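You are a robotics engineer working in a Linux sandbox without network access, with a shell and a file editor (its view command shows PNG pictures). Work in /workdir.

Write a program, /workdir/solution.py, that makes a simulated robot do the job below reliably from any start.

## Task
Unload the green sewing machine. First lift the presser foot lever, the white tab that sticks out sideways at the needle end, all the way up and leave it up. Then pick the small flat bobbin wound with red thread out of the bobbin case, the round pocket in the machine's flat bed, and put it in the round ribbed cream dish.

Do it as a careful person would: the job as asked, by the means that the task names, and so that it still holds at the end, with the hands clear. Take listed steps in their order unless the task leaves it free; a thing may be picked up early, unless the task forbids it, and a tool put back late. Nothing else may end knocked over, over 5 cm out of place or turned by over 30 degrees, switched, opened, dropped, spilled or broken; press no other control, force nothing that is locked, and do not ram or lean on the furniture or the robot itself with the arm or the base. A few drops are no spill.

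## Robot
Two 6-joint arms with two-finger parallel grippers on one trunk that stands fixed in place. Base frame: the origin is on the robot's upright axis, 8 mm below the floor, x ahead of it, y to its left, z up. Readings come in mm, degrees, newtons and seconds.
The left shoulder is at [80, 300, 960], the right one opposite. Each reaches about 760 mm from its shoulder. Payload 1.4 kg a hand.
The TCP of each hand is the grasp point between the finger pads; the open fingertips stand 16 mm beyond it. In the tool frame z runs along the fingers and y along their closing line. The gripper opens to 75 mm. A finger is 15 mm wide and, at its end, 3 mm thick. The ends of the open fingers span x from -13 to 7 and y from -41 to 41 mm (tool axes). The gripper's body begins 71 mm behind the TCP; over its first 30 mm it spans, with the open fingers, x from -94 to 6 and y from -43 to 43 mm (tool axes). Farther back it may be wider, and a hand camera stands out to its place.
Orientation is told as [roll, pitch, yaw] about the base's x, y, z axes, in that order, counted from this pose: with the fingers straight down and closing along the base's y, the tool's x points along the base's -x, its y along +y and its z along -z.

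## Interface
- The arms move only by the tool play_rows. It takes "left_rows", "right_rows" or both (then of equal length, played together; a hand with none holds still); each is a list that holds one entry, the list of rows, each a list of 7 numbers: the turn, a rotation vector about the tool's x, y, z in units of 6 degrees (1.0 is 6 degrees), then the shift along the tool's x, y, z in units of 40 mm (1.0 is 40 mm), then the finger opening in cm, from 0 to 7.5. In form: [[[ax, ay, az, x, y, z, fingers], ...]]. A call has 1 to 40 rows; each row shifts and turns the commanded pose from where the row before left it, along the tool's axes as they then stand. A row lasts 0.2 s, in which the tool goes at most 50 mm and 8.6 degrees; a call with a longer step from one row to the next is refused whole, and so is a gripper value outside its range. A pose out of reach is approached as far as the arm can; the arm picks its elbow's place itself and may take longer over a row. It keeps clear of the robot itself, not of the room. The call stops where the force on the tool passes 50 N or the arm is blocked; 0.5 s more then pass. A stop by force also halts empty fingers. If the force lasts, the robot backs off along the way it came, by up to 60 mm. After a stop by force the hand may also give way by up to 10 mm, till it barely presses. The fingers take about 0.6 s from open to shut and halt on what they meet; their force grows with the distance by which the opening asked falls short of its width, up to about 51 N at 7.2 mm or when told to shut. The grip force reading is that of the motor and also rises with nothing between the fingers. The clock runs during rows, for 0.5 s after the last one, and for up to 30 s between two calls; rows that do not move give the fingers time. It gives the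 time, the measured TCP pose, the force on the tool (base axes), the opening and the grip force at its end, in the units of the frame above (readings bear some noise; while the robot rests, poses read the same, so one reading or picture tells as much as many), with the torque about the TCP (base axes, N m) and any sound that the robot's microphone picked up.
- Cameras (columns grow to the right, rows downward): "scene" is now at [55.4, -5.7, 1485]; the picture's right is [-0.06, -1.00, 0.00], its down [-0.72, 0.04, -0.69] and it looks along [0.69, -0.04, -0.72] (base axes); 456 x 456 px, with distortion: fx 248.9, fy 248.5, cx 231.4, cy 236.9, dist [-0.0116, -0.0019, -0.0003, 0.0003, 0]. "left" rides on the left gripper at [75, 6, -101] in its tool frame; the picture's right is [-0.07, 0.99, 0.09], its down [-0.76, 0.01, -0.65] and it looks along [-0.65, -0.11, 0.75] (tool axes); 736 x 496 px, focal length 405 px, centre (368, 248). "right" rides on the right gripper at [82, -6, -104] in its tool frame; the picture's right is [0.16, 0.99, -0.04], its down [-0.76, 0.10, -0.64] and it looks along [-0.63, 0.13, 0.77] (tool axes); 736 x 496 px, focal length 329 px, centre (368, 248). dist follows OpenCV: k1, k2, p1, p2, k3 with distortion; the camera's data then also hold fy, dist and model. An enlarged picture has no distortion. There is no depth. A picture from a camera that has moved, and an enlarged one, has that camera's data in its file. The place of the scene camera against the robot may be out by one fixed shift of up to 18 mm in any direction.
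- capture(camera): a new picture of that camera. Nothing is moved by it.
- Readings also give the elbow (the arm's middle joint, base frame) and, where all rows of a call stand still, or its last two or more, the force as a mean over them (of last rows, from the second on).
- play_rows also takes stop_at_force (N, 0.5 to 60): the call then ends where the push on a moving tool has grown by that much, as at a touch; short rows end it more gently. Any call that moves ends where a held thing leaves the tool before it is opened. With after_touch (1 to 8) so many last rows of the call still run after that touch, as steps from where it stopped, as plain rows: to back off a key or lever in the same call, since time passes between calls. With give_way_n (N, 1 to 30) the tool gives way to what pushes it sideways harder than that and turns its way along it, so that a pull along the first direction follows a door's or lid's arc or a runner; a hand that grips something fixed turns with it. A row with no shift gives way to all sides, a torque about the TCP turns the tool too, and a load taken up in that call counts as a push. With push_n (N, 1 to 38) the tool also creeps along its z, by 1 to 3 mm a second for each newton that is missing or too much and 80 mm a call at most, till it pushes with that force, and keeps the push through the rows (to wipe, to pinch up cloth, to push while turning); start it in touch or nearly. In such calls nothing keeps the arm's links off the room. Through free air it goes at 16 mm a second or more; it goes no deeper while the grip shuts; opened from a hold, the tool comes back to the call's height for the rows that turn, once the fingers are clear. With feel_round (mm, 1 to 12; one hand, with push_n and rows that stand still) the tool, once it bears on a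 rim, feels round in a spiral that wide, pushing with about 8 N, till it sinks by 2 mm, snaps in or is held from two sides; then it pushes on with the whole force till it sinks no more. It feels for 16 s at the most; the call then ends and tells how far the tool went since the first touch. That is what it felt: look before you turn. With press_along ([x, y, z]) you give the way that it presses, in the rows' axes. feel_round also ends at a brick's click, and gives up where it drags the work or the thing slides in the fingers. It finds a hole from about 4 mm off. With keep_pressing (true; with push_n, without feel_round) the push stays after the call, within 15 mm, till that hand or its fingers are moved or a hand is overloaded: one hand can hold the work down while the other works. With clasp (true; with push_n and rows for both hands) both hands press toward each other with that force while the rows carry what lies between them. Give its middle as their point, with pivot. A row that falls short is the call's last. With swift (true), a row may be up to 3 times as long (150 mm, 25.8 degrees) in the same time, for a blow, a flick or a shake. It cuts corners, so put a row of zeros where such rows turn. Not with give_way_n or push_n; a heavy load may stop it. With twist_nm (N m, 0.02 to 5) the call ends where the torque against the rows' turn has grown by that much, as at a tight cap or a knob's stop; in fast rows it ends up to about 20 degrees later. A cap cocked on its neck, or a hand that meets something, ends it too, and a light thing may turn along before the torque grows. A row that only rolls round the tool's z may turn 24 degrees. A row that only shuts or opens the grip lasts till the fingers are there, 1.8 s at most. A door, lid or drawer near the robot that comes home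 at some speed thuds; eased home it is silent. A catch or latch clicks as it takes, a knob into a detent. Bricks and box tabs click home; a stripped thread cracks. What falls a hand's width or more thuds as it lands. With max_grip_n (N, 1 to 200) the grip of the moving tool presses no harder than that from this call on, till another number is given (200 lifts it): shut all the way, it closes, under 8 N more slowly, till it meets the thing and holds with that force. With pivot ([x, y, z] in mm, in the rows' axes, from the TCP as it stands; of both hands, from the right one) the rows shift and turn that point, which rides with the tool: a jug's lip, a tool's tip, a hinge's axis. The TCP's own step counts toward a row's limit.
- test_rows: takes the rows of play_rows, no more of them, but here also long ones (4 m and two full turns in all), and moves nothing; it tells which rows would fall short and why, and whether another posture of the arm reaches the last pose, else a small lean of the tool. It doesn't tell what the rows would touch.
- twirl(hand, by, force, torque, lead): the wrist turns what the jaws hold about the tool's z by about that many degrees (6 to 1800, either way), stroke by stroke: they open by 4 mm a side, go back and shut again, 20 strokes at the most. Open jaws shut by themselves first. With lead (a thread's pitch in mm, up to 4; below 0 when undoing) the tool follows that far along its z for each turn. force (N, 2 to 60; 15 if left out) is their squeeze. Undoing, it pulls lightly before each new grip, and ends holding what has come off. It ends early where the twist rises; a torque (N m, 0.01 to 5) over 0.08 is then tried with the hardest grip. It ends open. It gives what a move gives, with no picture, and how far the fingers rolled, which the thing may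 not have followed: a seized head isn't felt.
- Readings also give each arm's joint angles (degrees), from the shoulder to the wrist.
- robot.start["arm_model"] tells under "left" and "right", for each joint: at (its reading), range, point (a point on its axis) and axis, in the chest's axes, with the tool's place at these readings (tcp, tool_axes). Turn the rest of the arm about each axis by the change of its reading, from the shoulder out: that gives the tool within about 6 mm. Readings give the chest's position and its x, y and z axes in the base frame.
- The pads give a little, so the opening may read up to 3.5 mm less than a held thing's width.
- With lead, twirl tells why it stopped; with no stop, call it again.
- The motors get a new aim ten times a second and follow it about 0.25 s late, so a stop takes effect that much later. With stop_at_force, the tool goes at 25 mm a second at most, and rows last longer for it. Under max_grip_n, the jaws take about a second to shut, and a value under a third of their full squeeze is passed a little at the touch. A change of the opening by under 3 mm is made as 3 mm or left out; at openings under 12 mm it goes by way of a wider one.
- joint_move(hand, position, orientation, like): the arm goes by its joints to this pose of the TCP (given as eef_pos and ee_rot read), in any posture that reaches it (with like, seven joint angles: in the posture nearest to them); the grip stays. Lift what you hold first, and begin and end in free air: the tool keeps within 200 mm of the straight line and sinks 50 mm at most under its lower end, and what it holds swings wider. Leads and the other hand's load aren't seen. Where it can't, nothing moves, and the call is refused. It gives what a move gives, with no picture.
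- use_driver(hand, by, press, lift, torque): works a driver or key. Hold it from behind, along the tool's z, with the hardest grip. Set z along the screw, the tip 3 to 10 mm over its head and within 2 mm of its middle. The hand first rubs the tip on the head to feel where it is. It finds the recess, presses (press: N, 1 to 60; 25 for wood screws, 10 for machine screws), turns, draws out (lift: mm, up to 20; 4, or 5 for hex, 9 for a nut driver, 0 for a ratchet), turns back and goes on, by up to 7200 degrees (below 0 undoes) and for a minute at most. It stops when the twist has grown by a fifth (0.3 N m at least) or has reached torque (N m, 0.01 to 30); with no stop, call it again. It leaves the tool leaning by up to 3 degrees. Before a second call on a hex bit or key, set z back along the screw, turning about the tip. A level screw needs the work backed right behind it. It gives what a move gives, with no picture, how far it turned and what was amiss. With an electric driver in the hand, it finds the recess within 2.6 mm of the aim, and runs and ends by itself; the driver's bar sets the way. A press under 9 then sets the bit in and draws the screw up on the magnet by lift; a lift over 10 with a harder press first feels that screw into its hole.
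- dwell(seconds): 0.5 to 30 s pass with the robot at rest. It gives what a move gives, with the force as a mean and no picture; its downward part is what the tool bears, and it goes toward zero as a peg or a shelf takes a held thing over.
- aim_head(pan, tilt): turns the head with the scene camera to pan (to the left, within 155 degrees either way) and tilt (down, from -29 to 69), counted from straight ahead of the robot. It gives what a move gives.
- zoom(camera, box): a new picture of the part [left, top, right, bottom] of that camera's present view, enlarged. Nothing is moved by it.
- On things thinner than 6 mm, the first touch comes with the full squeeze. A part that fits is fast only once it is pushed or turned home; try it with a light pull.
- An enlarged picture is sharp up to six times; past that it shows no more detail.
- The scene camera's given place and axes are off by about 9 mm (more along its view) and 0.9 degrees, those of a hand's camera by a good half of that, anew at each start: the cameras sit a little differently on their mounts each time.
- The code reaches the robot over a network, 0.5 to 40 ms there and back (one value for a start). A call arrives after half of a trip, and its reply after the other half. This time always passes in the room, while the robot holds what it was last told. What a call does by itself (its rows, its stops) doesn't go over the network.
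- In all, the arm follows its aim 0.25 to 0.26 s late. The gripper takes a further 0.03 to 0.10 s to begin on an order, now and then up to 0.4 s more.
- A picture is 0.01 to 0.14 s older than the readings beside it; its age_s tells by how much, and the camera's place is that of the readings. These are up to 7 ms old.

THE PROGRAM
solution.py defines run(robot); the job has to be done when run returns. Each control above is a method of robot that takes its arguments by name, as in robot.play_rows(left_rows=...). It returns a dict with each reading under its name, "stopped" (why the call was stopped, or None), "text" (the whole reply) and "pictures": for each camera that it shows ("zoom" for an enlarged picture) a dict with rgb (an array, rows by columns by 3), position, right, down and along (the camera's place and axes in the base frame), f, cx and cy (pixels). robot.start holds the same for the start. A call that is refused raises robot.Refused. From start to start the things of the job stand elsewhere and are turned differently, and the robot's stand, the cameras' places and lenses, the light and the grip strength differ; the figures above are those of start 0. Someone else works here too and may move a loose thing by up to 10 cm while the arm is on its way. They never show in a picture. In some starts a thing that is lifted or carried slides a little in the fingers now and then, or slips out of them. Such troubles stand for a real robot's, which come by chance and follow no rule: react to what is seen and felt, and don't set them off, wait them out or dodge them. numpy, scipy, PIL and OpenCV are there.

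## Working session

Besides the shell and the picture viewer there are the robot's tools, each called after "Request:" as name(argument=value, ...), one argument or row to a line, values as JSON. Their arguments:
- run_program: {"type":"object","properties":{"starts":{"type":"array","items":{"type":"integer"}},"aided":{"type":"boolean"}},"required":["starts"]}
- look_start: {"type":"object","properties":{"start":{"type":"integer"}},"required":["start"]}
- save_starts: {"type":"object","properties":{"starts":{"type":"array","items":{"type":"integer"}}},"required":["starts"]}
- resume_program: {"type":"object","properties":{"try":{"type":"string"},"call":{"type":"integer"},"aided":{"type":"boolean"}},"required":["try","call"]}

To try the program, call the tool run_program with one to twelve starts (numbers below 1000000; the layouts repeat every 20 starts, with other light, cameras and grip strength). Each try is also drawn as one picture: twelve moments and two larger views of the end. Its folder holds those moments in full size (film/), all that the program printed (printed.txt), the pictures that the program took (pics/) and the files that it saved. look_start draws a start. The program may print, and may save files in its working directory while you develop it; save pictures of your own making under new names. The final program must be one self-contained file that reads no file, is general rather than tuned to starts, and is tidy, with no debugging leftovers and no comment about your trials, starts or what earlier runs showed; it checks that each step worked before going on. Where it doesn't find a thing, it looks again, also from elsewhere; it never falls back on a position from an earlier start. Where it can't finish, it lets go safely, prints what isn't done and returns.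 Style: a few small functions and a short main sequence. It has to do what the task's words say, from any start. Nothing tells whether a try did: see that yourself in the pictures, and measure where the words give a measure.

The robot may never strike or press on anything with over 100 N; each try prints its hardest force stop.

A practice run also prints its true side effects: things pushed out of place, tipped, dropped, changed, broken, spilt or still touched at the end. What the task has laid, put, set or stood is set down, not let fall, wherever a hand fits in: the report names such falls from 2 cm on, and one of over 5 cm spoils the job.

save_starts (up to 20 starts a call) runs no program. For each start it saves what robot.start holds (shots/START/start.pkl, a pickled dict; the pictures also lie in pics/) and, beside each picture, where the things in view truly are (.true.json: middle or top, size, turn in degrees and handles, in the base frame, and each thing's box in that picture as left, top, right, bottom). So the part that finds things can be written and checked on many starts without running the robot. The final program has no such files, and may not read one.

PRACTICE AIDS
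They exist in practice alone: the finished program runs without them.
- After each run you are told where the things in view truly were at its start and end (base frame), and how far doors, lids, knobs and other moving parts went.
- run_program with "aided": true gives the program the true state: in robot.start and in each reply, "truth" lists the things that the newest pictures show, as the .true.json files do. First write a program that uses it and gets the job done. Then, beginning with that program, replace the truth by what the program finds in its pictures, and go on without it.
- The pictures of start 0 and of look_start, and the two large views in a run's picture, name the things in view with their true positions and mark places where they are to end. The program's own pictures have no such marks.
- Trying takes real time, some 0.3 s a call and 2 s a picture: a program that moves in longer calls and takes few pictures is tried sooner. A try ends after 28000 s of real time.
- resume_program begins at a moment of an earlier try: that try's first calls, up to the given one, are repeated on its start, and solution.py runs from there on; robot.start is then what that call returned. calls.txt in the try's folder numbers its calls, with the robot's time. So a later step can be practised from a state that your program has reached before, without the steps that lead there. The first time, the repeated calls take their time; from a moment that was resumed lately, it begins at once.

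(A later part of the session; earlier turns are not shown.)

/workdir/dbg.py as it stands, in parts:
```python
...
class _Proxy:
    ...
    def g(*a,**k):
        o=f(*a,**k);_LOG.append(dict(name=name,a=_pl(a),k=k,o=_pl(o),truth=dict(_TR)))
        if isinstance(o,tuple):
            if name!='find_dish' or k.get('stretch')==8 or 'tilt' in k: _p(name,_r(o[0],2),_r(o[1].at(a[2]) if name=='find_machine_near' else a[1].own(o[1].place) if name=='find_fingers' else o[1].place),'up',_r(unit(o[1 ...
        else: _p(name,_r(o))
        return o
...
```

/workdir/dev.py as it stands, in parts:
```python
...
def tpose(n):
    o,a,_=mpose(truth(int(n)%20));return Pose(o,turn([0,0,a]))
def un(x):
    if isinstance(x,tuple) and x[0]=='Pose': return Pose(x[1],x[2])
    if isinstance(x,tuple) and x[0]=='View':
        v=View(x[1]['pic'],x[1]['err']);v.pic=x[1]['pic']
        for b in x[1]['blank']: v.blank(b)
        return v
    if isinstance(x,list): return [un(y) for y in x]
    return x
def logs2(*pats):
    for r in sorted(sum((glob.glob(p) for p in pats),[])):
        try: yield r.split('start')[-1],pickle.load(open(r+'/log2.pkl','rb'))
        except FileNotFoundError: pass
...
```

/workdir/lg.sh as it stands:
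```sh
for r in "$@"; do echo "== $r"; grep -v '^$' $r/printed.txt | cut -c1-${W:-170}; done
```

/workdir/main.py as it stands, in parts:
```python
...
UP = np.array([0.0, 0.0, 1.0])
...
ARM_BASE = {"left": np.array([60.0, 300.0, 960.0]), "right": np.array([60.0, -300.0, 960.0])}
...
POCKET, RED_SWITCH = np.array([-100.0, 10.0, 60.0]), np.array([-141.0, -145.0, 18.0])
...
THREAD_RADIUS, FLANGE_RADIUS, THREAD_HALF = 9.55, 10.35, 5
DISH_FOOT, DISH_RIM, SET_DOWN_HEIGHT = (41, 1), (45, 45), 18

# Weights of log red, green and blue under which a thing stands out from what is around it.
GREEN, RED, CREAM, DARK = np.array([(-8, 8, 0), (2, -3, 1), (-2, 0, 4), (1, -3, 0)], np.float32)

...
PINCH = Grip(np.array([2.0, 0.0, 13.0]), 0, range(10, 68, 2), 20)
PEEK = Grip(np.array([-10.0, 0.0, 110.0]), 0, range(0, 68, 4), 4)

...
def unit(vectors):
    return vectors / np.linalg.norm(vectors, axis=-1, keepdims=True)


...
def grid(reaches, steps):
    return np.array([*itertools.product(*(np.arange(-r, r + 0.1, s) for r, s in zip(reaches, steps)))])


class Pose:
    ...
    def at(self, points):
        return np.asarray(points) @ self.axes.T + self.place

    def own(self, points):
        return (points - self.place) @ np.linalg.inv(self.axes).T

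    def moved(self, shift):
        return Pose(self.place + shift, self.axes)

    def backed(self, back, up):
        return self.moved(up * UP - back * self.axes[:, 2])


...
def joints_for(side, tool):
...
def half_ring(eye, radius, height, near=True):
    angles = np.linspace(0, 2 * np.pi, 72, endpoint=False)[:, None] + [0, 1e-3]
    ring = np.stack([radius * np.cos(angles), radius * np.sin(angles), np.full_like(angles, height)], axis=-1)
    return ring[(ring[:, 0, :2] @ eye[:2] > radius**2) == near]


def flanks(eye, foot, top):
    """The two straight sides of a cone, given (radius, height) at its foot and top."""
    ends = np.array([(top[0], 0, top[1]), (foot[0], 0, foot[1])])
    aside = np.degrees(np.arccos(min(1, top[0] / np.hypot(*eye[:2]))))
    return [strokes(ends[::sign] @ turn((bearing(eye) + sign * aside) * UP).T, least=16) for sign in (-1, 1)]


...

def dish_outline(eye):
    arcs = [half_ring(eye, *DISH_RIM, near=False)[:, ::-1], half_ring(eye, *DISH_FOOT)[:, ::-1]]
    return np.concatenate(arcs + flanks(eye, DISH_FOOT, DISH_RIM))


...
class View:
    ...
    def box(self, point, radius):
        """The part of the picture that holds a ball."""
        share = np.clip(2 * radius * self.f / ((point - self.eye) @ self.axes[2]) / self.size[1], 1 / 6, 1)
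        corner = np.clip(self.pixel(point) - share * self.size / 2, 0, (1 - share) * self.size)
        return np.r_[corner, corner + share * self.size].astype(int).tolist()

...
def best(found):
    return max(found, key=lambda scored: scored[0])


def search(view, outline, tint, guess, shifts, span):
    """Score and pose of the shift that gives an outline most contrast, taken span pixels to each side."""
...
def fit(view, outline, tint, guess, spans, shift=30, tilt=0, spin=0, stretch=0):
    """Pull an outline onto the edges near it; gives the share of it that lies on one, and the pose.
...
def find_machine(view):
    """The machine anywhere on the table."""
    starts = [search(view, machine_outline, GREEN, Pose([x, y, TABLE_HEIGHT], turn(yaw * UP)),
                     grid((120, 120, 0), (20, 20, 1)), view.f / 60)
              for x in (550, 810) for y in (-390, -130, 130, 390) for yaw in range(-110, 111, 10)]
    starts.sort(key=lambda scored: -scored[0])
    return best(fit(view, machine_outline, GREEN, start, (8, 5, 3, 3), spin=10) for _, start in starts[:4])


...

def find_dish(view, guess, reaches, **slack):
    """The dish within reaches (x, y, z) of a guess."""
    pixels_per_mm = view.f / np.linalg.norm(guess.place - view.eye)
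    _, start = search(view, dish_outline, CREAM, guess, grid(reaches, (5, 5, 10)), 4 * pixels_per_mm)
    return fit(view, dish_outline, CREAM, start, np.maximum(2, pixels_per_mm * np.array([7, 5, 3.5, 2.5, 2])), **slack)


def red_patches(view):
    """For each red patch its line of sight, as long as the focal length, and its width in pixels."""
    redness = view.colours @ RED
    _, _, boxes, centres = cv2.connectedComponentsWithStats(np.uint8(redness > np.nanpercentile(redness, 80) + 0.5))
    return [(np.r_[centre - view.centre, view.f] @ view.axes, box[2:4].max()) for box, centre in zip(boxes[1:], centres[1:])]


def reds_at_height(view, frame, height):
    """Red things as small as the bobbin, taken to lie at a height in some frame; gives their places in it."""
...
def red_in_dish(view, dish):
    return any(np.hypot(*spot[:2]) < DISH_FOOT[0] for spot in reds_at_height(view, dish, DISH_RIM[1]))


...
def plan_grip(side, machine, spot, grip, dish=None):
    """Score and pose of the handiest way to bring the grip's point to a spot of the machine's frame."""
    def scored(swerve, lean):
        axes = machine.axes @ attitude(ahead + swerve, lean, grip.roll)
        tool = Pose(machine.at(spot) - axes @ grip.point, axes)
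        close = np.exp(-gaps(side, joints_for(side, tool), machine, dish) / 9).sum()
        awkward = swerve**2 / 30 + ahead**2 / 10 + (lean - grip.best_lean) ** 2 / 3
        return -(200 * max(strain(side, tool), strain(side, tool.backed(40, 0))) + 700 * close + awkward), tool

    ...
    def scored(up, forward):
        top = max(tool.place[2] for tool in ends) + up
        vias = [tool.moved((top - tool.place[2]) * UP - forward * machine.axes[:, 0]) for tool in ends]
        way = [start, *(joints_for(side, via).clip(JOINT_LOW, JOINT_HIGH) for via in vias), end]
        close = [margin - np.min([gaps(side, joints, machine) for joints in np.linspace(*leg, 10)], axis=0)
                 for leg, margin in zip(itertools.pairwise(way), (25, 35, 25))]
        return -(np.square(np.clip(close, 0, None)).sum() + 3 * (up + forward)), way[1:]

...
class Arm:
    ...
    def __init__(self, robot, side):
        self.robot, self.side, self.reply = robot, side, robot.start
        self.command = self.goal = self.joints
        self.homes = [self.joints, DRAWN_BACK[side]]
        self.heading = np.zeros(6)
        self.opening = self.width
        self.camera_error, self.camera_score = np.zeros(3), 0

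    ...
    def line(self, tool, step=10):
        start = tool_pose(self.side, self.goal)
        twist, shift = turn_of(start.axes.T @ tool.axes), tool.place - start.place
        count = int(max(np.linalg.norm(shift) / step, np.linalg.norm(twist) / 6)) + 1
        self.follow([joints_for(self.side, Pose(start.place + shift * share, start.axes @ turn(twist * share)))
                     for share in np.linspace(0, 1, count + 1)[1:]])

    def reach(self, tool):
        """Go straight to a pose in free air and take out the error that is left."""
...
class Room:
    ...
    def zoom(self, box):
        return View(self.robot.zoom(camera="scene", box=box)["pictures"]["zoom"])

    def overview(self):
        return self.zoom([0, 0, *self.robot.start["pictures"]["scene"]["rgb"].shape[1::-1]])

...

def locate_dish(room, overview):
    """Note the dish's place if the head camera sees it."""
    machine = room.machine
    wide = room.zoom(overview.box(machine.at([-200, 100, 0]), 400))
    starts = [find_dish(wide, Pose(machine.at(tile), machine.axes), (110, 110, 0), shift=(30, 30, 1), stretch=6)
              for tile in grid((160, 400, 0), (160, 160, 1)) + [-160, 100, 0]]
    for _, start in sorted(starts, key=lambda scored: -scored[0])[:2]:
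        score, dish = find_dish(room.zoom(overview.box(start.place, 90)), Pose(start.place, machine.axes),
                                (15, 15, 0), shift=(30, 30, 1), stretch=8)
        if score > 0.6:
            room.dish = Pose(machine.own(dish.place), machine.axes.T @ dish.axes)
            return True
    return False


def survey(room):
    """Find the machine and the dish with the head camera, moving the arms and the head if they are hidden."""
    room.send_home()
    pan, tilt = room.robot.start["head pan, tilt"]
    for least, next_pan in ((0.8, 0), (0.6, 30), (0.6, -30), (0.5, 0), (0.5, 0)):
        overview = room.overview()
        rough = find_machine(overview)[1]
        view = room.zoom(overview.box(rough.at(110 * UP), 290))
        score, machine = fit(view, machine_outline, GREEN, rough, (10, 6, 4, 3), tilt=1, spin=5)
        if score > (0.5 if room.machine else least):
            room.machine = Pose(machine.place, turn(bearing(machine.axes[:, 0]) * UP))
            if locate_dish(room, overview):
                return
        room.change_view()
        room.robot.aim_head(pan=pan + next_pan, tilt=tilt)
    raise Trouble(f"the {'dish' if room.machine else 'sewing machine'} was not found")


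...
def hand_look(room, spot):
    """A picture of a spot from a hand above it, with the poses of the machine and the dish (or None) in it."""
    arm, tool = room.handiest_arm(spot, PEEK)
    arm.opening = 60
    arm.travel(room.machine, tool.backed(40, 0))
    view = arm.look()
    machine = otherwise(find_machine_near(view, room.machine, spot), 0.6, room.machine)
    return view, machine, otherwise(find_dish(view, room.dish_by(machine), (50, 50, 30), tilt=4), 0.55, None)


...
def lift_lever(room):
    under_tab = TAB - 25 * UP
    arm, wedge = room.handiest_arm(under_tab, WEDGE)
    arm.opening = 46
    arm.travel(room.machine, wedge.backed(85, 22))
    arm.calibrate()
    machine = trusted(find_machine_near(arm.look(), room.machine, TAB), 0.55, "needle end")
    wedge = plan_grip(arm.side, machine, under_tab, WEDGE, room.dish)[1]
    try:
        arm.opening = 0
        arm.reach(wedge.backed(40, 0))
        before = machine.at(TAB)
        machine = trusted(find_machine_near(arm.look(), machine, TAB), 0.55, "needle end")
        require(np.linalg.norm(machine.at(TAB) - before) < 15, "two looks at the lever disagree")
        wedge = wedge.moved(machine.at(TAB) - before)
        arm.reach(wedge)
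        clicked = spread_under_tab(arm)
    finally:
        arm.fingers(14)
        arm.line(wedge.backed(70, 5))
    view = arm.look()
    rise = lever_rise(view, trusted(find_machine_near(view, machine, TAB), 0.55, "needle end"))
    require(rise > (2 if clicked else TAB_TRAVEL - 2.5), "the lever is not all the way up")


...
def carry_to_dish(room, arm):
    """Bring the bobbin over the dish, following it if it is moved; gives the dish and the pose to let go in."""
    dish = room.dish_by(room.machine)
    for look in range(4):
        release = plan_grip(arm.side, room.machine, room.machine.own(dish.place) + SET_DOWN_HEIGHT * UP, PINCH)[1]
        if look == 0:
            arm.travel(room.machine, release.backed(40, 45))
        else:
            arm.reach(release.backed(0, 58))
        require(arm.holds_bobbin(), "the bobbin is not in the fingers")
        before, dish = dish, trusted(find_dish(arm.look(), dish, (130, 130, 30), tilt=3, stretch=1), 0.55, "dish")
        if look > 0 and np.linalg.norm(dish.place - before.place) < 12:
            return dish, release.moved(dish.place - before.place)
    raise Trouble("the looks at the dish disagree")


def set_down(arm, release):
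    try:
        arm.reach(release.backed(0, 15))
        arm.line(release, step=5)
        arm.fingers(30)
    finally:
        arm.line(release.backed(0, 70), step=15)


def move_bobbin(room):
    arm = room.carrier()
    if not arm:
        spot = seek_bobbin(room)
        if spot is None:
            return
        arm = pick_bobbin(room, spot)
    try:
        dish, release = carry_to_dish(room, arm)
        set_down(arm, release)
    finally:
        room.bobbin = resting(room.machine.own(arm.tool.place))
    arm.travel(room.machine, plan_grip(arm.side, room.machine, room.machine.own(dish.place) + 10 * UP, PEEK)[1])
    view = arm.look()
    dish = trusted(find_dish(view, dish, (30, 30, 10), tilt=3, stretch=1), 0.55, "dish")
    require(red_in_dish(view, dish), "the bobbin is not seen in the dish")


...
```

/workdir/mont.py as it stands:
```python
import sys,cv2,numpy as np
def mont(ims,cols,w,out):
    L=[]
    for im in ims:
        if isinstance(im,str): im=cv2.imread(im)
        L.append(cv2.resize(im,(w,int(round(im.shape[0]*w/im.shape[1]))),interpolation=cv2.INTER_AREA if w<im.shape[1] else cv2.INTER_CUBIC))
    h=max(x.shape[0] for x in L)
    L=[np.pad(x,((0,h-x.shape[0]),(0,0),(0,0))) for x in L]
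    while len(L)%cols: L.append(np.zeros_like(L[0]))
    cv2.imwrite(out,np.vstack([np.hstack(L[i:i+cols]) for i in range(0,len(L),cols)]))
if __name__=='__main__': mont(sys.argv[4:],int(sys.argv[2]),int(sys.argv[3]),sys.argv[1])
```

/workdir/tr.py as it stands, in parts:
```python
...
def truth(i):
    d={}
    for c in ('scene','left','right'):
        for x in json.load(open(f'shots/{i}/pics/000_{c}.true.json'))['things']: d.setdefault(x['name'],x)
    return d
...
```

View /workdir/v/a.png

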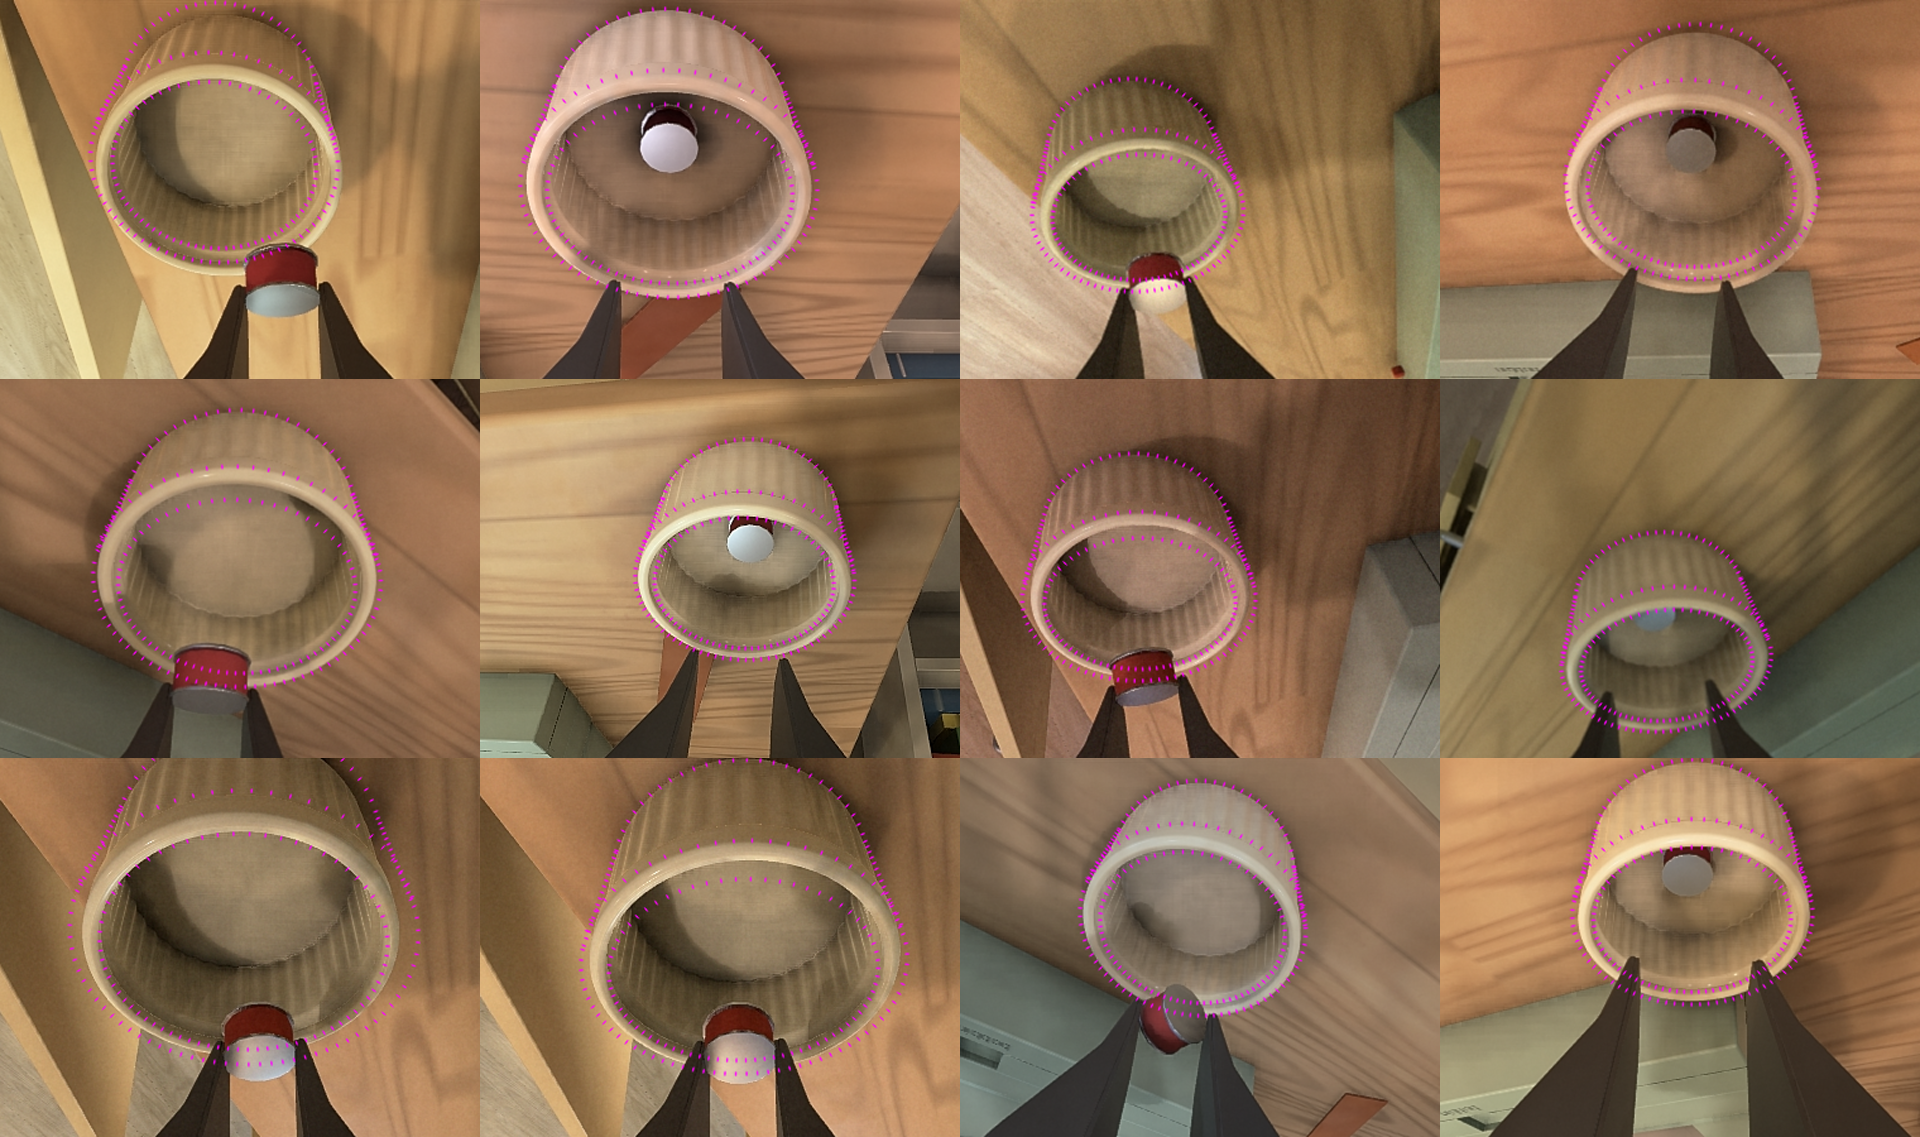

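```bash
cd /workdir && cat > t13.py <<'E'
exec(open('dev.py').read())
old=dish_outline
def mk(ri,near,far=True):
    def o(eye):
        p=[old(eye)]
        if near: p+=[half_ring(eye,45,near)[:,::-1]]
        if ri: p+=[half_ring(eye,ri,45,near=n) for n in (True,False)[:1+far]]
        return np.concatenate(p)
    return o
def fd(view,guess,reaches,ol,T,**slack):
    k=view.f/np.linalg.norm(guess.place-view.eye)
    tiles=grid(np.r_[np.round(np.array(reaches[:2])/80-.01)*80,0],(80,80,1))
    starts=[search(view,ol,T,guess.moved(t),grid((40,40,reaches[2]),(5,5,10)),3*k) for t in tiles]
    starts.sort(key=lambda s:-s[0])
    return [(s,*fit(view,ol,T,st,np.maximum(2,k*np.array([7,5,3.5,2.5,2])),**slack)) for s,st in starts[:3]]
data=[]
for n,L in logs2('runs/011*','runs/012*','runs/013*'):
    E=[e for e in L if e['name']=='find_dish' and 'tilt' in e['k']]
    for e in (E[:6] if n=='56' else E[:3:2]): data.append((n,un(e['a']),un(e['o']),e))
def test(job):
    (ri,near,far),T=job;ol=mk(ri,near,far);rng=np.random.default_rng(0);G=[];B=[];ims=[]
    for n,a,o,e in data:
        ref=o[1] if o[0]>.55 else a[1]
        r=fd(a[0],a[1].moved(np.r_[rng.uniform(-70,70,2),0]),(120,120,30),ol,T and np.float32(T),tilt=3,stretch=1)
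        ok=[x for x in r if np.linalg.norm(x[2].place-ref.place)<(10 if o[0]>.55 else 25)];bad=[x for x in r if not any(x is y for y in ok)]
        f=lambda X,i:int(100*max([x[i] for x in X],default=0))
        G.append(f(ok,1));B.append(f(bad,1))
    return job,sorted(G)[:5],int(np.median(G)),sorted(B)[-3:]
if __name__=='__main__':
    from multiprocessing import Pool
    cv2.setNumThreads(1)
    with Pool(2) as p:
        for r in p.imap(test,list(itertools.product([(0,0,0),(41.5,0,0),(41.5,0,1),(41.5,44,1)],[(-2,0,4),(-4,0,4),(-7,4,4),(-10,8,3),(-8,7,3),None]))): print(*r)
E
OMP_NUM_THREADS=1 python t13.py
```

```text
((0, 0, 0), (-2, 0, 4)) [0, 0, 0, 56, 58] 78 [44, 53, 60]
((0, 0, 0), (-4, 0, 4)) [0, 0, 34, 41, 52] 73 [45, 55, 60]
((0, 0, 0), (-7, 4, 4)) [0, 0, 62, 63, 64] 78 [42, 44, 62]
((0, 0, 0), (-10, 8, 3)) [0, 0, 56, 64, 66] 78 [43, 67, 70]
((0, 0, 0), (-8, 7, 3)) [0, 0, 63, 64, 67] 79 [44, 47, 60]
((0, 0, 0), None) [0, 0, 0, 0, 0] 75 [66, 69, 70]
((41.5, 0, 0), (-2, 0, 4)) [0, 0, 55, 57, 61] 75 [47, 50, 64]
((41.5, 0, 0), (-4, 0, 4)) [0, 0, 0, 43, 43] 63 [43, 53, 67]
((41.5, 0, 0), (-7, 4, 4)) [0, 0, 57, 58, 58] 74 [46, 64, 73]
((41.5, 0, 0), (-10, 8, 3)) [0, 0, 56, 59, 60] 75 [45, 57, 71]
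((41.5, 0, 0), (-8, 7, 3)) [0, 0, 58, 58, 64] 76 [47, 58, 71]
((41.5, 0, 0), None) [0, 0, 39, 56, 61] 73 [64, 67, 76]
((41.5, 0, 1), (-2, 0, 4)) [0, 0, 0, 27, 53] 68 [50, 53, 62]
((41.5, 0, 1), (-4, 0, 4)) [0, 0, 0, 0, 0] 53 [43, 55, 59]
((41.5, 0, 1), (-7, 4, 4)) [0, 0, 0, 0, 27] 67 [50, 52, 61]
((41.5, 0, 1), (-10, 8, 3)) [0, 0, 0, 29, 52] 68 [51, 53, 69]
((41.5, 0, 1), (-8, 7, 3)) [0, 0, 0, 30, 51] 71 [52, 52, 68]
((41.5, 0, 1), None) [0, 0, 0, 0, 51] 66 [59, 59, 69]
((41.5, 44, 1), (-2, 0, 4)) [0, 0, 0, 34, 56] 72 [48, 51, 65]
((41.5, 44, 1), (-4, 0, 4)) [0, 0, 25, 30, 39] 57 [49, 51, 61]
((41.5, 44, 1), (-7, 4, 4)) [0, 0, 0, 30, 57] 71 [53, 53, 66]
((41.5, 44, 1), (-10, 8, 3)) [0, 0, 0, 33, 56] 71 [53, 53, 68]
((41.5, 44, 1), (-8, 7, 3)) [0, 0, 0, 35, 60] 75 [53, 56, 71]
((41.5, 44, 1), None) [0, 0, 0, 0, 0] 69 [58, 59, 73]
```

```bash
cd /workdir && sed -i 's/else 25)/else 45)/; s/\[(0,0,0),(41.5,0,0),(41.5,0,1),(41.5,44,1)\],\[.*None\]/[(0,0,0),(41.5,0,0)],[(-2,0,4),(-7,4,4),(-6,4,4),(-8,7,3),(-9,7,4),(-12,10,5)]/' t13.py && OMP_NUM_THREADS=1 python t13.py; W=120 sh lg.sh runs/013_start56 | grep -E "find_dish|scene fit|find_bobbin" | head -16
```

```text
((0, 0, 0), (-2, 0, 4)) [0, 16, 56, 58, 59] 78 [43, 44, 53]
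((0, 0, 0), (-7, 4, 4)) [28, 30, 62, 63, 64] 78 [42, 44, 62]
((0, 0, 0), (-6, 4, 4)) [0, 32, 34, 61, 62] 79 [43, 44, 60]
((0, 0, 0), (-8, 7, 3)) [30, 35, 63, 64, 67] 79 [44, 47, 60]
((0, 0, 0), (-9, 7, 4)) [31, 38, 62, 67, 68] 80 [45, 47, 60]
((0, 0, 0), (-12, 10, 5)) [35, 50, 63, 67, 68] 79 [49, 49, 61]
((41.5, 0, 0), (-2, 0, 4)) [18, 55, 57, 61, 62] 75 [42, 47, 50]
((41.5, 0, 0), (-7, 4, 4)) [18, 57, 58, 58, 59] 74 [45, 46, 64]
((41.5, 0, 0), (-6, 4, 4)) [14, 54, 58, 67, 67] 74 [43, 49, 58]
((41.5, 0, 0), (-8, 7, 3)) [14, 58, 58, 64, 68] 76 [47, 47, 58]
((41.5, 0, 0), (-9, 7, 4)) [21, 55, 60, 65, 67] 75 [43, 48, 61]
((41.5, 0, 0), (-12, 10, 5)) [21, 57, 61, 68, 70] 77 [46, 48, 58]
scene fit 0.44 [577.8,443.4,750.6]
scene fit 0.64 [579.9,444.1,749.1]
find_dish 0.93 [426.6,193.2,749.2] up [-0.0,0.0] yaw 90.2 [94.4,47.3]
scene fit 0.68 [579.4,444.2,749.6]
find_dish 0.94 [426.5,192.9,749.6] up [-0.0,0.0] yaw 90.2 [94.4,47.1]
find_bobbin 0.64 [555.0,345.9,824.1] up [3.8,2.1] yaw 88.6 
find_bobbin 0.69 [550.3,349.1,832.3] up [-2.3,3.1] yaw 88.9 
find_dish 0.73 [405.3,190.2,773.6] up [-0.3,0.4] yaw 90.2 [94.5,47.1]
find_dish 0.29 [434.7,157.2,755.3] up [-0.2,0.4] yaw 90.2 [94.5,47.1]
scene fit 0.66 [579.8,444.2,749.3]
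find_dish 0.91 [426.6,193.0,749.4] up [-0.0,0.0] yaw 90.2 [94.5,47.1]
find_dish 0.21 [418.1,172.6,776.0] up [0.0,-0.0] yaw 90.2 [94.5,47.2]
scene fit 0.67 [579.8,444.2,749.3]
find_dish 0.91 [426.6,193.0,749.4] up [-0.0,0.0] yaw 90.2 [94.4,47.2]
find_dish 0.37 [403.9,191.1,784.5] up [0.4,0.5] yaw 90.2 [94.4,47.2]
scene fit 0.67 [580.4,444.4,749.0]
```

```bash
cd /workdir && python - <<'E'
s=open('t13.py').read()
s=s.replace("tiles=grid(np.r_[np.round(np.array(reaches[:2])/80-.01)*80,0],(80,80,1))","tiles=grid((100,100,0),(50,50,1))")
s=s.replace("grid((40,40,reaches[2]),(5,5,10))","grid((22.5,22.5,48),(5,5,12))").replace("starts[:3]","starts[:4]").replace("else 45","else 50")
s=s.replace("[(-2,0,4),(-7,4,4),(-6,4,4),(-8,7,3),(-9,7,4),(-12,10,5)]","[(-6,4,4),(-8,7,3),(-9,7,4)]").replace("    return job,","    return job,[(d[0],g,b) for d,g,b in zip(data,G,B) if g-b<20],")
open('t13.py','w').write(s)
E
time OMP_NUM_THREADS=1 python t13.py
```

```text
((0, 0, 0), (-6, 4, 4)) [('33', 60, 42)] [60, 61, 62, 62, 67] 80 [45, 46, 49]
((0, 0, 0), (-8, 7, 3)) [] [58, 60, 63, 65, 67] 79 [45, 45, 49]
((0, 0, 0), (-9, 7, 4)) [('33', 67, 50)] [60, 60, 65, 67, 67] 80 [47, 49, 50]
((41.5, 0, 0), (-6, 4, 4)) [] [58, 58, 59, 60, 60] 74 [40, 40, 45]
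((41.5, 0, 0), (-8, 7, 3)) [] [58, 60, 61, 62, 63] 75 [41, 41, 42]
((41.5, 0, 0), (-9, 7, 4)) [('35', 61, 58), ('67', 61, 48)] [58, 61, 61, 61, 62] 75 [42, 48, 58]
real	0m53.398s
user	1m34.595s
sys	0m6.975s
```

```bash
cd /workdir && cat > ed.py <<'E'
s=open('main.py').read()
def rep(a,b,n=1):
    global s
    assert s.count(a)==n,(s.count(a),a)
    s=s.replace(a,b)
def between(a,b,new):
    global s
    i=s.index(a);j=s.index(b,i) if b else len(s)
    s=s[:i]+new+s[j:]
def save():
    compile(s,'main.py','exec');open('main.py','w').write(s);open('solution.py','w').write(s+open('dbg.py').read())
E
python - <<'E'
exec(open('ed.py').read())
rep("(2, -3, 1), (-2, 0, 4),","(2, -3, 1), (-8, 7, 3),")
rep("DISH_FOOT, DISH_RIM, SET_DOWN_HEIGHT = (41, 1), (45, 45), 18","DISH_FOOT, DISH_RIM, DISH_MOUTH, SET_DOWN_HEIGHT = (41, 1), (45, 45), (41.5, 45), 18")
rep("half_ring(eye, *DISH_FOOT)[:, ::-1]]\n    return np.concatenate(arcs + flanks","half_ring(eye, *DISH_FOOT)[:, ::-1]]\n    return np.concatenate(arcs + [half_ring(eye, *DISH_MOUTH)] + flanks")
between("def find_dish","def red_patches",'''def find_dish(view, guess, reaches, **slack):
    """The dish within about reaches (along its x, y, z) of a guess."""
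    pixels_per_mm = view.f / np.linalg.norm(guess.place - view.eye)
    shifts = grid((22.5, 22.5, reaches[2]), (5, 5, 12))
    starts = [search(view, dish_outline, CREAM, Pose(guess.at(tile), guess.axes), shifts, 3 * pixels_per_mm + 1)
              for tile in grid((*reaches[:2], 0), (50, 50, 1))]
    starts.sort(key=lambda scored: -scored[0])
    spans = np.maximum(2, pixels_per_mm * np.array([7, 5, 3.5, 2.5, 2]))
    return best(fit(view, dish_outline, CREAM, start, spans, **slack) for _, start in starts[:5])


''')
rep("< DISH_FOOT[0] for spot in reds_at_height(view, dish, DISH_RIM[1]))","< DISH_MOUTH[0] for spot in reds_at_height(view, dish, DISH_MOUTH[1]))")
between("def locate_dish","def survey",'''def locate_dish(room, overview):
    """Note the dish's place if the head camera sees it on the table; tells whether it does."""
    machine = room.machine
    dish = Pose(machine.at([-160, 100, 0]), machine.axes)
    for radius, reaches in ((420, (250, 500, 0)), (90, (25, 25, 0))):
        view = room.zoom(overview.box(dish.place, radius))
        score, dish = find_dish(view, Pose(dish.place, machine.axes), reaches, shift=(30, 30, 1), stretch=7)
    if score > 0.65:
        room.dish = Pose(machine.own(dish.place), machine.axes.T @ dish.axes)
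    return score > 0.65


''')
rep("((0.8, 0), (0.6, 30), (0.6, -30), (0.5, 0), (0.5, 0))","((0.8, 0), (0.55, 30), (0.5, -30), (0.5, 0), (0.5, 0))")
rep("(50, 50, 30), tilt=4), 0.55, None)","(50, 50, 48), tilt=4), 0.52, None)")
rep("(130, 130, 30), tilt=3, stretch=1), 0.55,","(125, 125, 48), tilt=3, stretch=1), 0.5,")
rep("(30, 30, 10), tilt=3, stretch=1), 0.55,","(25, 25, 24), tilt=3, stretch=1), 0.5,")
rep("release.backed(40, 45))","release.backed(60, 45))")
rep("release.backed(0, 58))","release.backed(25, 38))")
rep("        arm.reach(release.backed(0, 15))\n","        arm.line(release.backed(0, 55))\n        arm.reach(release.backed(0, 15))\n")
rep("self.opening = self.width","self.opening = 60")
rep("range(0, 68, 4), 4)","range(0, 68, 4), -40)")
rep("[-10.0, 0.0, 110.0]","[5.0, 0.0, 110.0]")
rep("TAB - 25 * UP","TAB - 27 * UP")
save()
E
cat > t14.py <<'E'
exec(open('dev.py').read())
for n,L in logs2('runs/011*','runs/012*','runs/013*'):
    E=[e for e in L if e['name']=='find_dish' and 'tilt' not in e['k']]
    if not E: continue
    i=[j for j,e in enumerate(E) if e['k']['stretch']==8][0]
    w=un(E[i-1]['a'])[0];z=un(E[i]['a'])[0];o=un(E[i]['o']);g=un(E[i-1]['a'])[1];g=Pose(g.at([-160,-400,0]),g.axes);t=time.time()
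    s,d=find_dish(w,g,(250,500,0),shift=(30,30,1),stretch=7);t=time.time()-t
    s2,d2=find_dish(z,Pose(d.place,g.axes),(25,25,0),shift=(30,30,1),stretch=7)
    sz=lambda d:np.linalg.norm(d.axes,axis=0)[1:]*[90,45]
    print(n,'%.2f %.2f old %.2f t%.1f'%(s,s2,o[0],t),d2.place-o[1].place,sz(d2),sz(o[1]),truth(int(n)%20)['ramekin']['size'])
for i in (12,15,14,3,7,13):
    M=tpose(i);r=truth(i)['ramekin'];D=Pose(M.own(np.r_[r['centre'][:2],M.place[2]]),np.eye(3));o=[]
    for spot in (D.place+10*UP,POCKET):
        s,T,side=best((*plan_grip(sd,M,spot,PEEK,D),sd) for sd in ARM_BASE);c=unit(T.at([80,0,-103])-M.at(spot))
        o+=[side,int(s),joints_for(side,T).astype(int),int(np.degrees(np.arccos(c[2])))]
    print(i,*o)
E
python t14.py
```

```text
30 0.57 0.82 old 0.85 t0.7 [-0.  0.  0.] [85.  47.8] [85.8 47. ] [85.0, 83.0, 47.0]
31 0.59 0.23 old 0.96 t0.7 [16.4  6.8 -0. ] [90.5 44.9] [95.8 44.9] [93.0, 90.0, 46.0]
35 0.91 0.78 old 0.90 t0.7 [-0.1  0.  -0. ] [92.6 46.1] [92.7 45.9] [91.0, 89.0, 47.0]
32 0.88 0.73 old 0.95 t0.7 [-0.2  0.   0. ] [94.6 48.4] [95.1 48.2] [93.0, 91.0, 50.0]
33 0.93 0.72 old 0.94 t0.7 [-0.1  0.1  0. ] [85.6 45. ] [85.8 44.7] [84.0, 82.0, 45.0]
34 0.72 0.25 old 0.93 t0.6 [-15.1   1.3  -0.1] [91.5 45.2] [97.3 47.6] [95.0, 93.0, 50.0]
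36 0.74 0.71 old 0.92 t0.6 [ 0.1  0.1 -0. ] [94.6 47.1] [94.4 47.1] [93.0, 90.0, 49.0]
37 0.75 0.61 old 0.79 t0.7 [ 3. -1. -0.] [85.6 44.9] [88.8 46.3] [86.0, 83.0, 49.0]
38 0.73 0.27 old 0.78 t0.7 [18.6  1.   0. ] [93.1 45. ] [87.5 46.4] [86.0, 84.0, 48.0]
39 0.78 0.83 old 0.89 t0.7 [-0.1 -0.   0. ] [86.6 45.5] [86.7 44.9] [86.0, 83.0, 46.0]
40 0.77 0.73 old 0.94 t0.7 [-0.1  0.  -0. ] [93.2 45.1] [93.2 44.8] [91.0, 89.0, 46.0]
41 0.90 0.72 old 0.78 t0.7 [-1.3 -0.4  0. ] [96.  48.7] [97.1 46.3] [97.0, 94.0, 46.0]
43 0.95 0.87 old 0.94 t0.7 [-0.5 -0.2  0. ] [95.3 46.1] [96.6 44.4] [95.0, 93.0, 44.0]
47 0.70 0.29 old 0.78 t0.7 [28.9 -8.   0. ] [93.6 45.2] [87.1 44.6] [88.0, 86.0, 43.0]
49 0.70 0.23 old 0.88 t0.7 [17.2 -0.9  0. ] [92.4 45.1] [89.9 44.7] [88.0, 86.0, 44.0]
44 0.92 0.21 old 0.92 t0.7 [  9.  -10.1  -0. ] [90.2 45.2] [96.9 46.4] [96.0, 93.0, 47.0]
46 0.75 0.75 old 0.92 t0.6 [-0.1 -0.1  0. ] [90.3 45.9] [90.8 45.1] [90.0, 87.0, 46.0]
52 0.76 0.61 old 0.98 t0.7 [ 4.2  1.3 -0.1] [93.2 45.1] [94.7 48.4] [93.0, 91.0, 50.0]
56 0.88 0.72 old 0.93 t0.7 [ 0. -0.  0.] [94.5 47.2] [94.4 47.3] [93.0, 90.0, 49.0]
57 0.78 0.27 old 0.92 t0.7 [ 8.5 -1.8 -0. ] [89.7 45. ] [88.7 46.6] [86.0, 83.0, 49.0]
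60 0.81 0.73 old 0.97 t0.7 [-0.1  0.   0. ] [92.8 45.1] [92.9 44.9] [91.0, 89.0, 46.0]
67 0.86 0.81 old 0.91 t0.7 [-1.2 -0.8 -0. ] [87.5 45.2] [89.9 43. ] [88.0, 86.0, 43.0]
12 left -1598 [-7 50 53 52  0  0] 43 left -2555 [-3 56 43 36  0  0] 63
15 left -1098 [-22  48  52  67   0   0] 31 right -1988 [17 55 37 51  0  0] 55
14 right -1113 [26 51 49 62  0  0] 35 right -2200 [19 56 40 42  0  0] 59
3 right -1258 [28 52 44 66  0  0] 35 right -1821 [16 54 35 57  0  0] 51
7 right -1187 [13 45 58 60  0  0] 35 right -2494 [12 57 40 38  0  0] 63
13 right -1468 [60 54 45 55  0  0] 43 left -1985 [ 6 40 58 61  1 -4] 39
```

```bash
cd /workdir && cat > t15.py <<'E'
exec(open('dev.py').read())
full=dish_outline
def plain(eye):
    arcs = [half_ring(eye, *DISH_RIM, near=False)[:, ::-1], half_ring(eye, *DISH_FOOT)[:, ::-1]]
    return np.concatenate(arcs + flanks(eye, DISH_FOOT, DISH_RIM))
S=[];H=[]
for n,L in logs2('runs/011*','runs/012*','runs/013*'):
    E=[e for e in L if e['name']=='find_dish' and 'tilt' not in e['k']]
    if not E: continue
    i=[j for j,e in enumerate(E) if e['k']['stretch']==8][0]
    g=un(E[i-1]['a'])[1];S.append((n,un(E[i-1]['a'])[0],un(E[i]['a'])[0],Pose(g.at([-160,-400,0]),g.axes),un(E[i]['o'])[1]))
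    E=[e for e in L if e['name']=='find_dish' and 'tilt' in e['k']]
    for e in (E[:6] if n=='56' else E[:3:2]): H.append((n,un(e['a']),un(e['o'])))
def test(job):
    global CREAM,dish_outline
    dish_outline=[plain,full][job[0]];CREAM=np.float32(job[1]);A=[];B=[];Z=[];rng=np.random.default_rng(0)
    for n,w,z,g,o in S:
        s,d=find_dish(w,g,(250,500,0),shift=(30,30,1),stretch=7)
        s,d=find_dish(z,Pose(d.place,g.axes),(25,25,0),shift=(30,30,1),stretch=7)
        A.append(int(s*100)*(1 if np.linalg.norm(d.place-o.place)<3 else -1));Z.append(np.linalg.norm(d.axes,axis=0)[1:]*[90,45]-np.array(truth(int(n)%20)['ramekin']['size'])[::2])
    for n,a,o in H:
        s,d=find_dish(a[0],a[1].moved(np.r_[rng.uniform(-30,30,2),0]),(50,50,48),tilt=3,stretch=1)
        B.append(int(s*100)*(1 if o[0]<.55 or np.linalg.norm(d.place-o[1].place)<10 else -1))
    return job,sorted(A)[:5],np.median(A),np.mean(Z,0),np.std(Z,0),sorted(B)[:5],np.median(B)
if __name__=='__main__':
    from multiprocessing import Pool
    cv2.setNumThreads(1)
    with Pool(2) as p:
        for r in p.imap(test,list(itertools.product([0,1],[(-2,0,4),(-4,2,4),(-6,4,4),(-5,2,6),(-7,4,6),(-4,0,7),(-8,7,3)]))): print(*r)
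E
OMP_NUM_THREADS=1 python t15.py
```

```text
(0, (-2, 0, 4)) [-42, -34, -34, -29, -28] 92.0 [ 1.4 -1.1] [2.1 1.5] [-34, 36, 54, 57, 62] 78.0
(0, (-4, 2, 4)) [-43, -36, -34, -31, -28] 92.0 [ 1.4 -1.1] [2.1 1.4] [-37, -28, 40, 63, 63] 79.5
(0, (-6, 4, 4)) [-44, -35, -34, -33, -28] 92.0 [ 1.6 -1.1] [2.2 1.4] [-41, -26, 38, 60, 65] 80.0
(0, (-5, 2, 6)) [-51, -34, -34, -33, -30] 92.0 [ 1.4 -1.2] [2.8 1.5] [-47, -39, 63, 64, 65] 80.0
(0, (-7, 4, 6)) [-48, -38, -35, -34, -33] 91.5 [ 1.6 -1.3] [2.4 1.6] [-45, -39, 53, 65, 65] 80.0
(0, (-4, 0, 7)) [-70, -50, -36, -35, -33] 92.0 [ 1.5 -1.2] [2.3 1.5] [-45, -39, 44, 61, 62] 80.0
(0, (-8, 7, 3)) [-44, -37, -34, -34, -33] 91.0 [ 1.6 -1.1] [2.3 1.5] [-42, -31, 41, 62, 64] 79.0
(1, (-2, 0, 4)) [-62, -60, -58, -25, -25] 66.5 [ 0.6 -1.2] [2.7 2.2] [-39, -31, 54, 55, 56] 76.5
(1, (-4, 2, 4)) [-61, -58, -27, -26, -24] 67.0 [ 0.5 -1.3] [2.8 2.1] [-32, 54, 57, 59, 61] 76.0
(1, (-6, 4, 4)) [-61, -61, -29, -27, -26] 67.5 [ 0.8 -1.2] [2.7 2.1] [-43, -32, 59, 62, 64] 75.5
(1, (-5, 2, 6)) [-64, -64, -31, -31, -29] 65.0 [ 1.  -1.1] [3.2 2.4] [-46, -37, 59, 59, 62] 77.0
(1, (-7, 4, 6)) [-63, -63, -33, -31, -31] 65.0 [ 1.  -1.1] [3.2 2.4] [-47, -38, 57, 61, 61] 76.0
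(1, (-4, 0, 7)) [-64, -63, -61, -32, -28] 65.0 [ 0.7 -1.3] [3.  2.2] [-46, -40, 57, 59, 61] 76.5
(1, (-8, 7, 3)) [-61, -60, -28, -27, -27] 71.0 [ 0.9 -1. ] [2.8 2.2] [-42, -33, 58, 60, 62] 77.0
```

```bash
cd /workdir && python - <<'E'
exec(open('ed.py').read())
rep("grid((22.5, 22.5, reaches[2]), (5, 5, 12))","grid((22.5, 22.5, reaches[2]), (5, 5, 12)) @ guess.axes.T")
save()
E
OMP_NUM_THREADS=1 python t15.py
```

```text
(0, (-2, 0, 4)) [77, 82, 82, 84, 87] 93.0 [ 1.6 -1. ] [0.8 1.1] [-41, -41, -37, -31, 56] 79.0
(0, (-4, 2, 4)) [79, 80, 84, 86, 88] 92.0 [ 1.7 -1. ] [0.8 1.2] [-43, -41, -38, -33, 62] 79.0
(0, (-6, 4, 4)) [-46, 78, 80, 80, 86] 92.0 [ 1.3 -1.1] [2.  1.1] [-44, -41, -40, -39, 60] 78.0
(0, (-5, 2, 6)) [-42, 77, 80, 83, 87] 92.0 [ 1.4 -1.1] [1.6 1.1] [-46, -42, -40, 59, 64] 80.0
(0, (-7, 4, 6)) [63, 77, 80, 82, 87] 93.0 [ 1.6 -1.1] [1.  1.1] [-46, -44, -44, 64, 67] 80.0
(0, (-4, 0, 7)) [65, 76, 80, 82, 87] 92.0 [ 1.6 -1.1] [1.  1.1] [-47, -46, -40, 65, 65] 80.5
(0, (-8, 7, 3)) [-41, 78, 79, 80, 87] 93.5 [ 1.3 -1.1] [2.2 1.1] [-43, -41, -41, 60, 64] 79.5
(1, (-2, 0, 4)) [-62, -55, 58, 62, 63] 71.0 [ 0.8 -0.9] [1.1 2.1] [-31, 54, 54, 57, 61] 75.5
(1, (-4, 2, 4)) [-64, -55, 59, 61, 63] 71.5 [ 0.8 -0.8] [1.1 2.1] [59, 60, 60, 61, 65] 76.5
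(1, (-6, 4, 4)) [-55, 59, 63, 69, 70] 72.0 [ 0.9 -0.5] [1.1 1.9] [59, 59, 59, 63, 64] 76.5
(1, (-5, 2, 6)) [-55, 61, 62, 65, 68] 72.0 [ 0.8 -0.5] [1.2 2. ] [61, 63, 66, 66, 67] 77.5
(1, (-7, 4, 6)) [-64, -55, 61, 61, 63] 71.5 [ 0.7 -0.6] [1.2 2.2] [59, 64, 66, 66, 67] 76.5
(1, (-4, 0, 7)) [-55, 61, 63, 64, 68] 72.0 [ 0.8 -0.5] [1.2 2. ] [58, 60, 61, 64, 67] 76.0
(1, (-8, 7, 3)) [-62, -57, 61, 63, 69] 72.5 [ 0.8 -0.7] [1.1 2.1] [59, 60, 64, 67, 67] 77.0
```

```bash
cd /workdir && python - <<'E'
exec(open('ed.py').read())
rep("(2, -3, 1), (-8, 7, 3),","(2, -3, 1), (-5, 2, 5),")
rep("    return np.concatenate(arcs + [half_ring(eye, *DISH_MOUTH)] + flanks","    if np.linalg.norm(eye) < 400:\n        arcs.append(half_ring(eye, *DISH_MOUTH))\n    return np.concatenate(arcs + flanks")
rep("def dish_outline(eye):\n",'def dish_outline(eye):\n    """The dish against the table; from close by, also the inner edge of its near rim."""\n')
rep("starts[:5])","starts[:8])")
save()
s=open('t15.py').read()
s=s.replace("default_rng(0)","default_rng(job[2])").replace("[0,1],[(-2,0,4),(-4,2,4),(-6,4,4),(-5,2,6),(-7,4,6),(-4,0,7),(-8,7,3)]","[1],[(-5,2,5)],range(6)").replace("rng.uniform(-30,30,2),0]),(50,50,48)","rng.uniform(-70,70,2),0]),(125,125,48)").replace("find_dish(w,g,","find_dish(w,g.moved(np.r_[rng.uniform(-25,25,2),0]),")
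open('t15.py','w').write(s)
E
time OMP_NUM_THREADS=1 python t15.py
cat > t16.py <<'E'
exec(open('dev.py').read())
def flange_outline(eye):
    return np.concatenate([half_ring(eye, FLANGE_RADIUS, 0, near) for near in (True, False)])
def flange(view,dish):
    k=view.f/np.linalg.norm(dish.place-view.eye)
    _,st=search(view,flange_outline,None,Pose(dish.at(20*UP),np.eye(3)),np.array([s for s in grid((24,24,0),(1,1,1)) if np.hypot(*s[:2])<24]),1.5)
    return _,fit(view,flange_outline,None,st,(3,2),shift=3)
ims=[]
for n,L in logs2('runs/011*','runs/012*','runs/013*'):
    E=[e for e in L if e['name']=='find_dish' and 'tilt' in e['k']][:6];o=[]
    for i,e in enumerate(E):
        v=un(e['a'])[0];s,(f,p)=flange(v,un(e['o'])[1]);o.append('%.2f/%.2f'%(s,f))
    E=[e for e in L if e['name']=='find_dish' and e['k'].get('stretch')==8];o.append('|')
    for e in E[:1]+E[-1:]:
        v=un(e['a'])[0];s,(f,p)=flange(v,un(e['o'])[1]);o.append('%.2f/%.2f'%(s,f))
    print(n,*o)
E
python t16.py
```

```text
(1, (-5, 2, 5), 0) [76, 80, 81, 85, 88] 92.0 [ 1.7 -1. ] [0.8 1.1] [-30, 59, 59, 63, 66] 77.5
(1, (-5, 2, 5), 1) [79, 80, 81, 84, 88] 93.0 [ 1.7 -1. ] [0.8 1.1] [50, 58, 59, 60, 65] 76.0
(1, (-5, 2, 5), 2) [76, 80, 80, 87, 88] 92.5 [ 1.7 -1. ] [0.8 1.1] [-47, 34, 49, 59, 61] 78.0
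(1, (-5, 2, 5), 3) [77, 81, 83, 85, 88] 92.0 [ 1.7 -1. ] [0.8 1.1] [-40, 34, 59, 60, 61] 76.0
(1, (-5, 2, 5), 4) [77, 80, 84, 85, 87] 92.0 [ 1.7 -1. ] [0.8 1.1] [-42, 34, 60, 64, 64] 77.5
(1, (-5, 2, 5), 5) [76, 81, 83, 86, 88] 92.5 [ 1.7 -1. ] [0.8 1.1] [44, 57, 59, 61, 62] 76.5
30 0.35/0.36 0.36/0.28 0.79/0.76 | 0.45/0.38 0.58/0.67
31 0.29/0.26 0.31/0.38 0.99/1.00 | 0.33/0.28 0.33/0.28
35 0.53/0.39 0.56/0.42 0.65/0.69 | 0.29/0.24 0.29/0.24
32 | 0.36/0.42 0.34/0.33
33 0.53/0.49 0.52/0.42 1.00/1.00 | 0.42/0.43 0.19/0.22
34 0.32/0.31 0.28/0.18 0.69/0.85 | 0.41/0.33 0.67/0.75
36 | 0.39/0.42 0.26/0.40
37 | 0.41/0.40 0.42/0.42
38 | 0.35/0.40 0.35/0.39
39 | 0.31/0.25 0.31/0.29
40 | 0.32/0.32 0.33/0.32
41 0.40/0.42 0.38/0.31 0.97/1.00 | 0.42/0.28 0.22/0.43
43 0.32/0.22 0.34/0.68 0.68/0.78 | 0.33/0.28 0.60/0.81
47 | 0.43/0.43 0.43/0.44
49 0.37/0.39 0.50/0.79 0.82/1.00 | 0.30/0.22 0.88/0.99
44 0.34/0.61 0.33/0.58 0.84/1.00 | 0.39/0.39 0.40/0.40
46 0.46/0.36 0.44/0.31 0.78/0.89 | 0.43/0.33 0.43/0.38
52 0.43/0.44 0.42/0.42 0.59/0.86 0.68/0.85 0.69/0.83 0.31/0.36 | 0.37/0.39 0.79/0.85
53 |
56 0.43/0.46 0.69/0.74 0.52/0.51 0.47/0.39 0.43/0.43 0.50/0.61 | 0.39/0.44 0.38/0.39
57 0.36/0.40 0.37/0.32 0.70/1.00 | 0.45/0.40 0.46/0.36
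60 0.38/0.38 0.35/0.53 0.62/0.58 | 0.31/0.25 0.31/0.32
67 0.32/0.28 0.30/0.26 0.75/0.97 | 0.42/0.35 0.38/0.29
real	2m6.266s
user	3m47.317s
sys	0m13.547s
```

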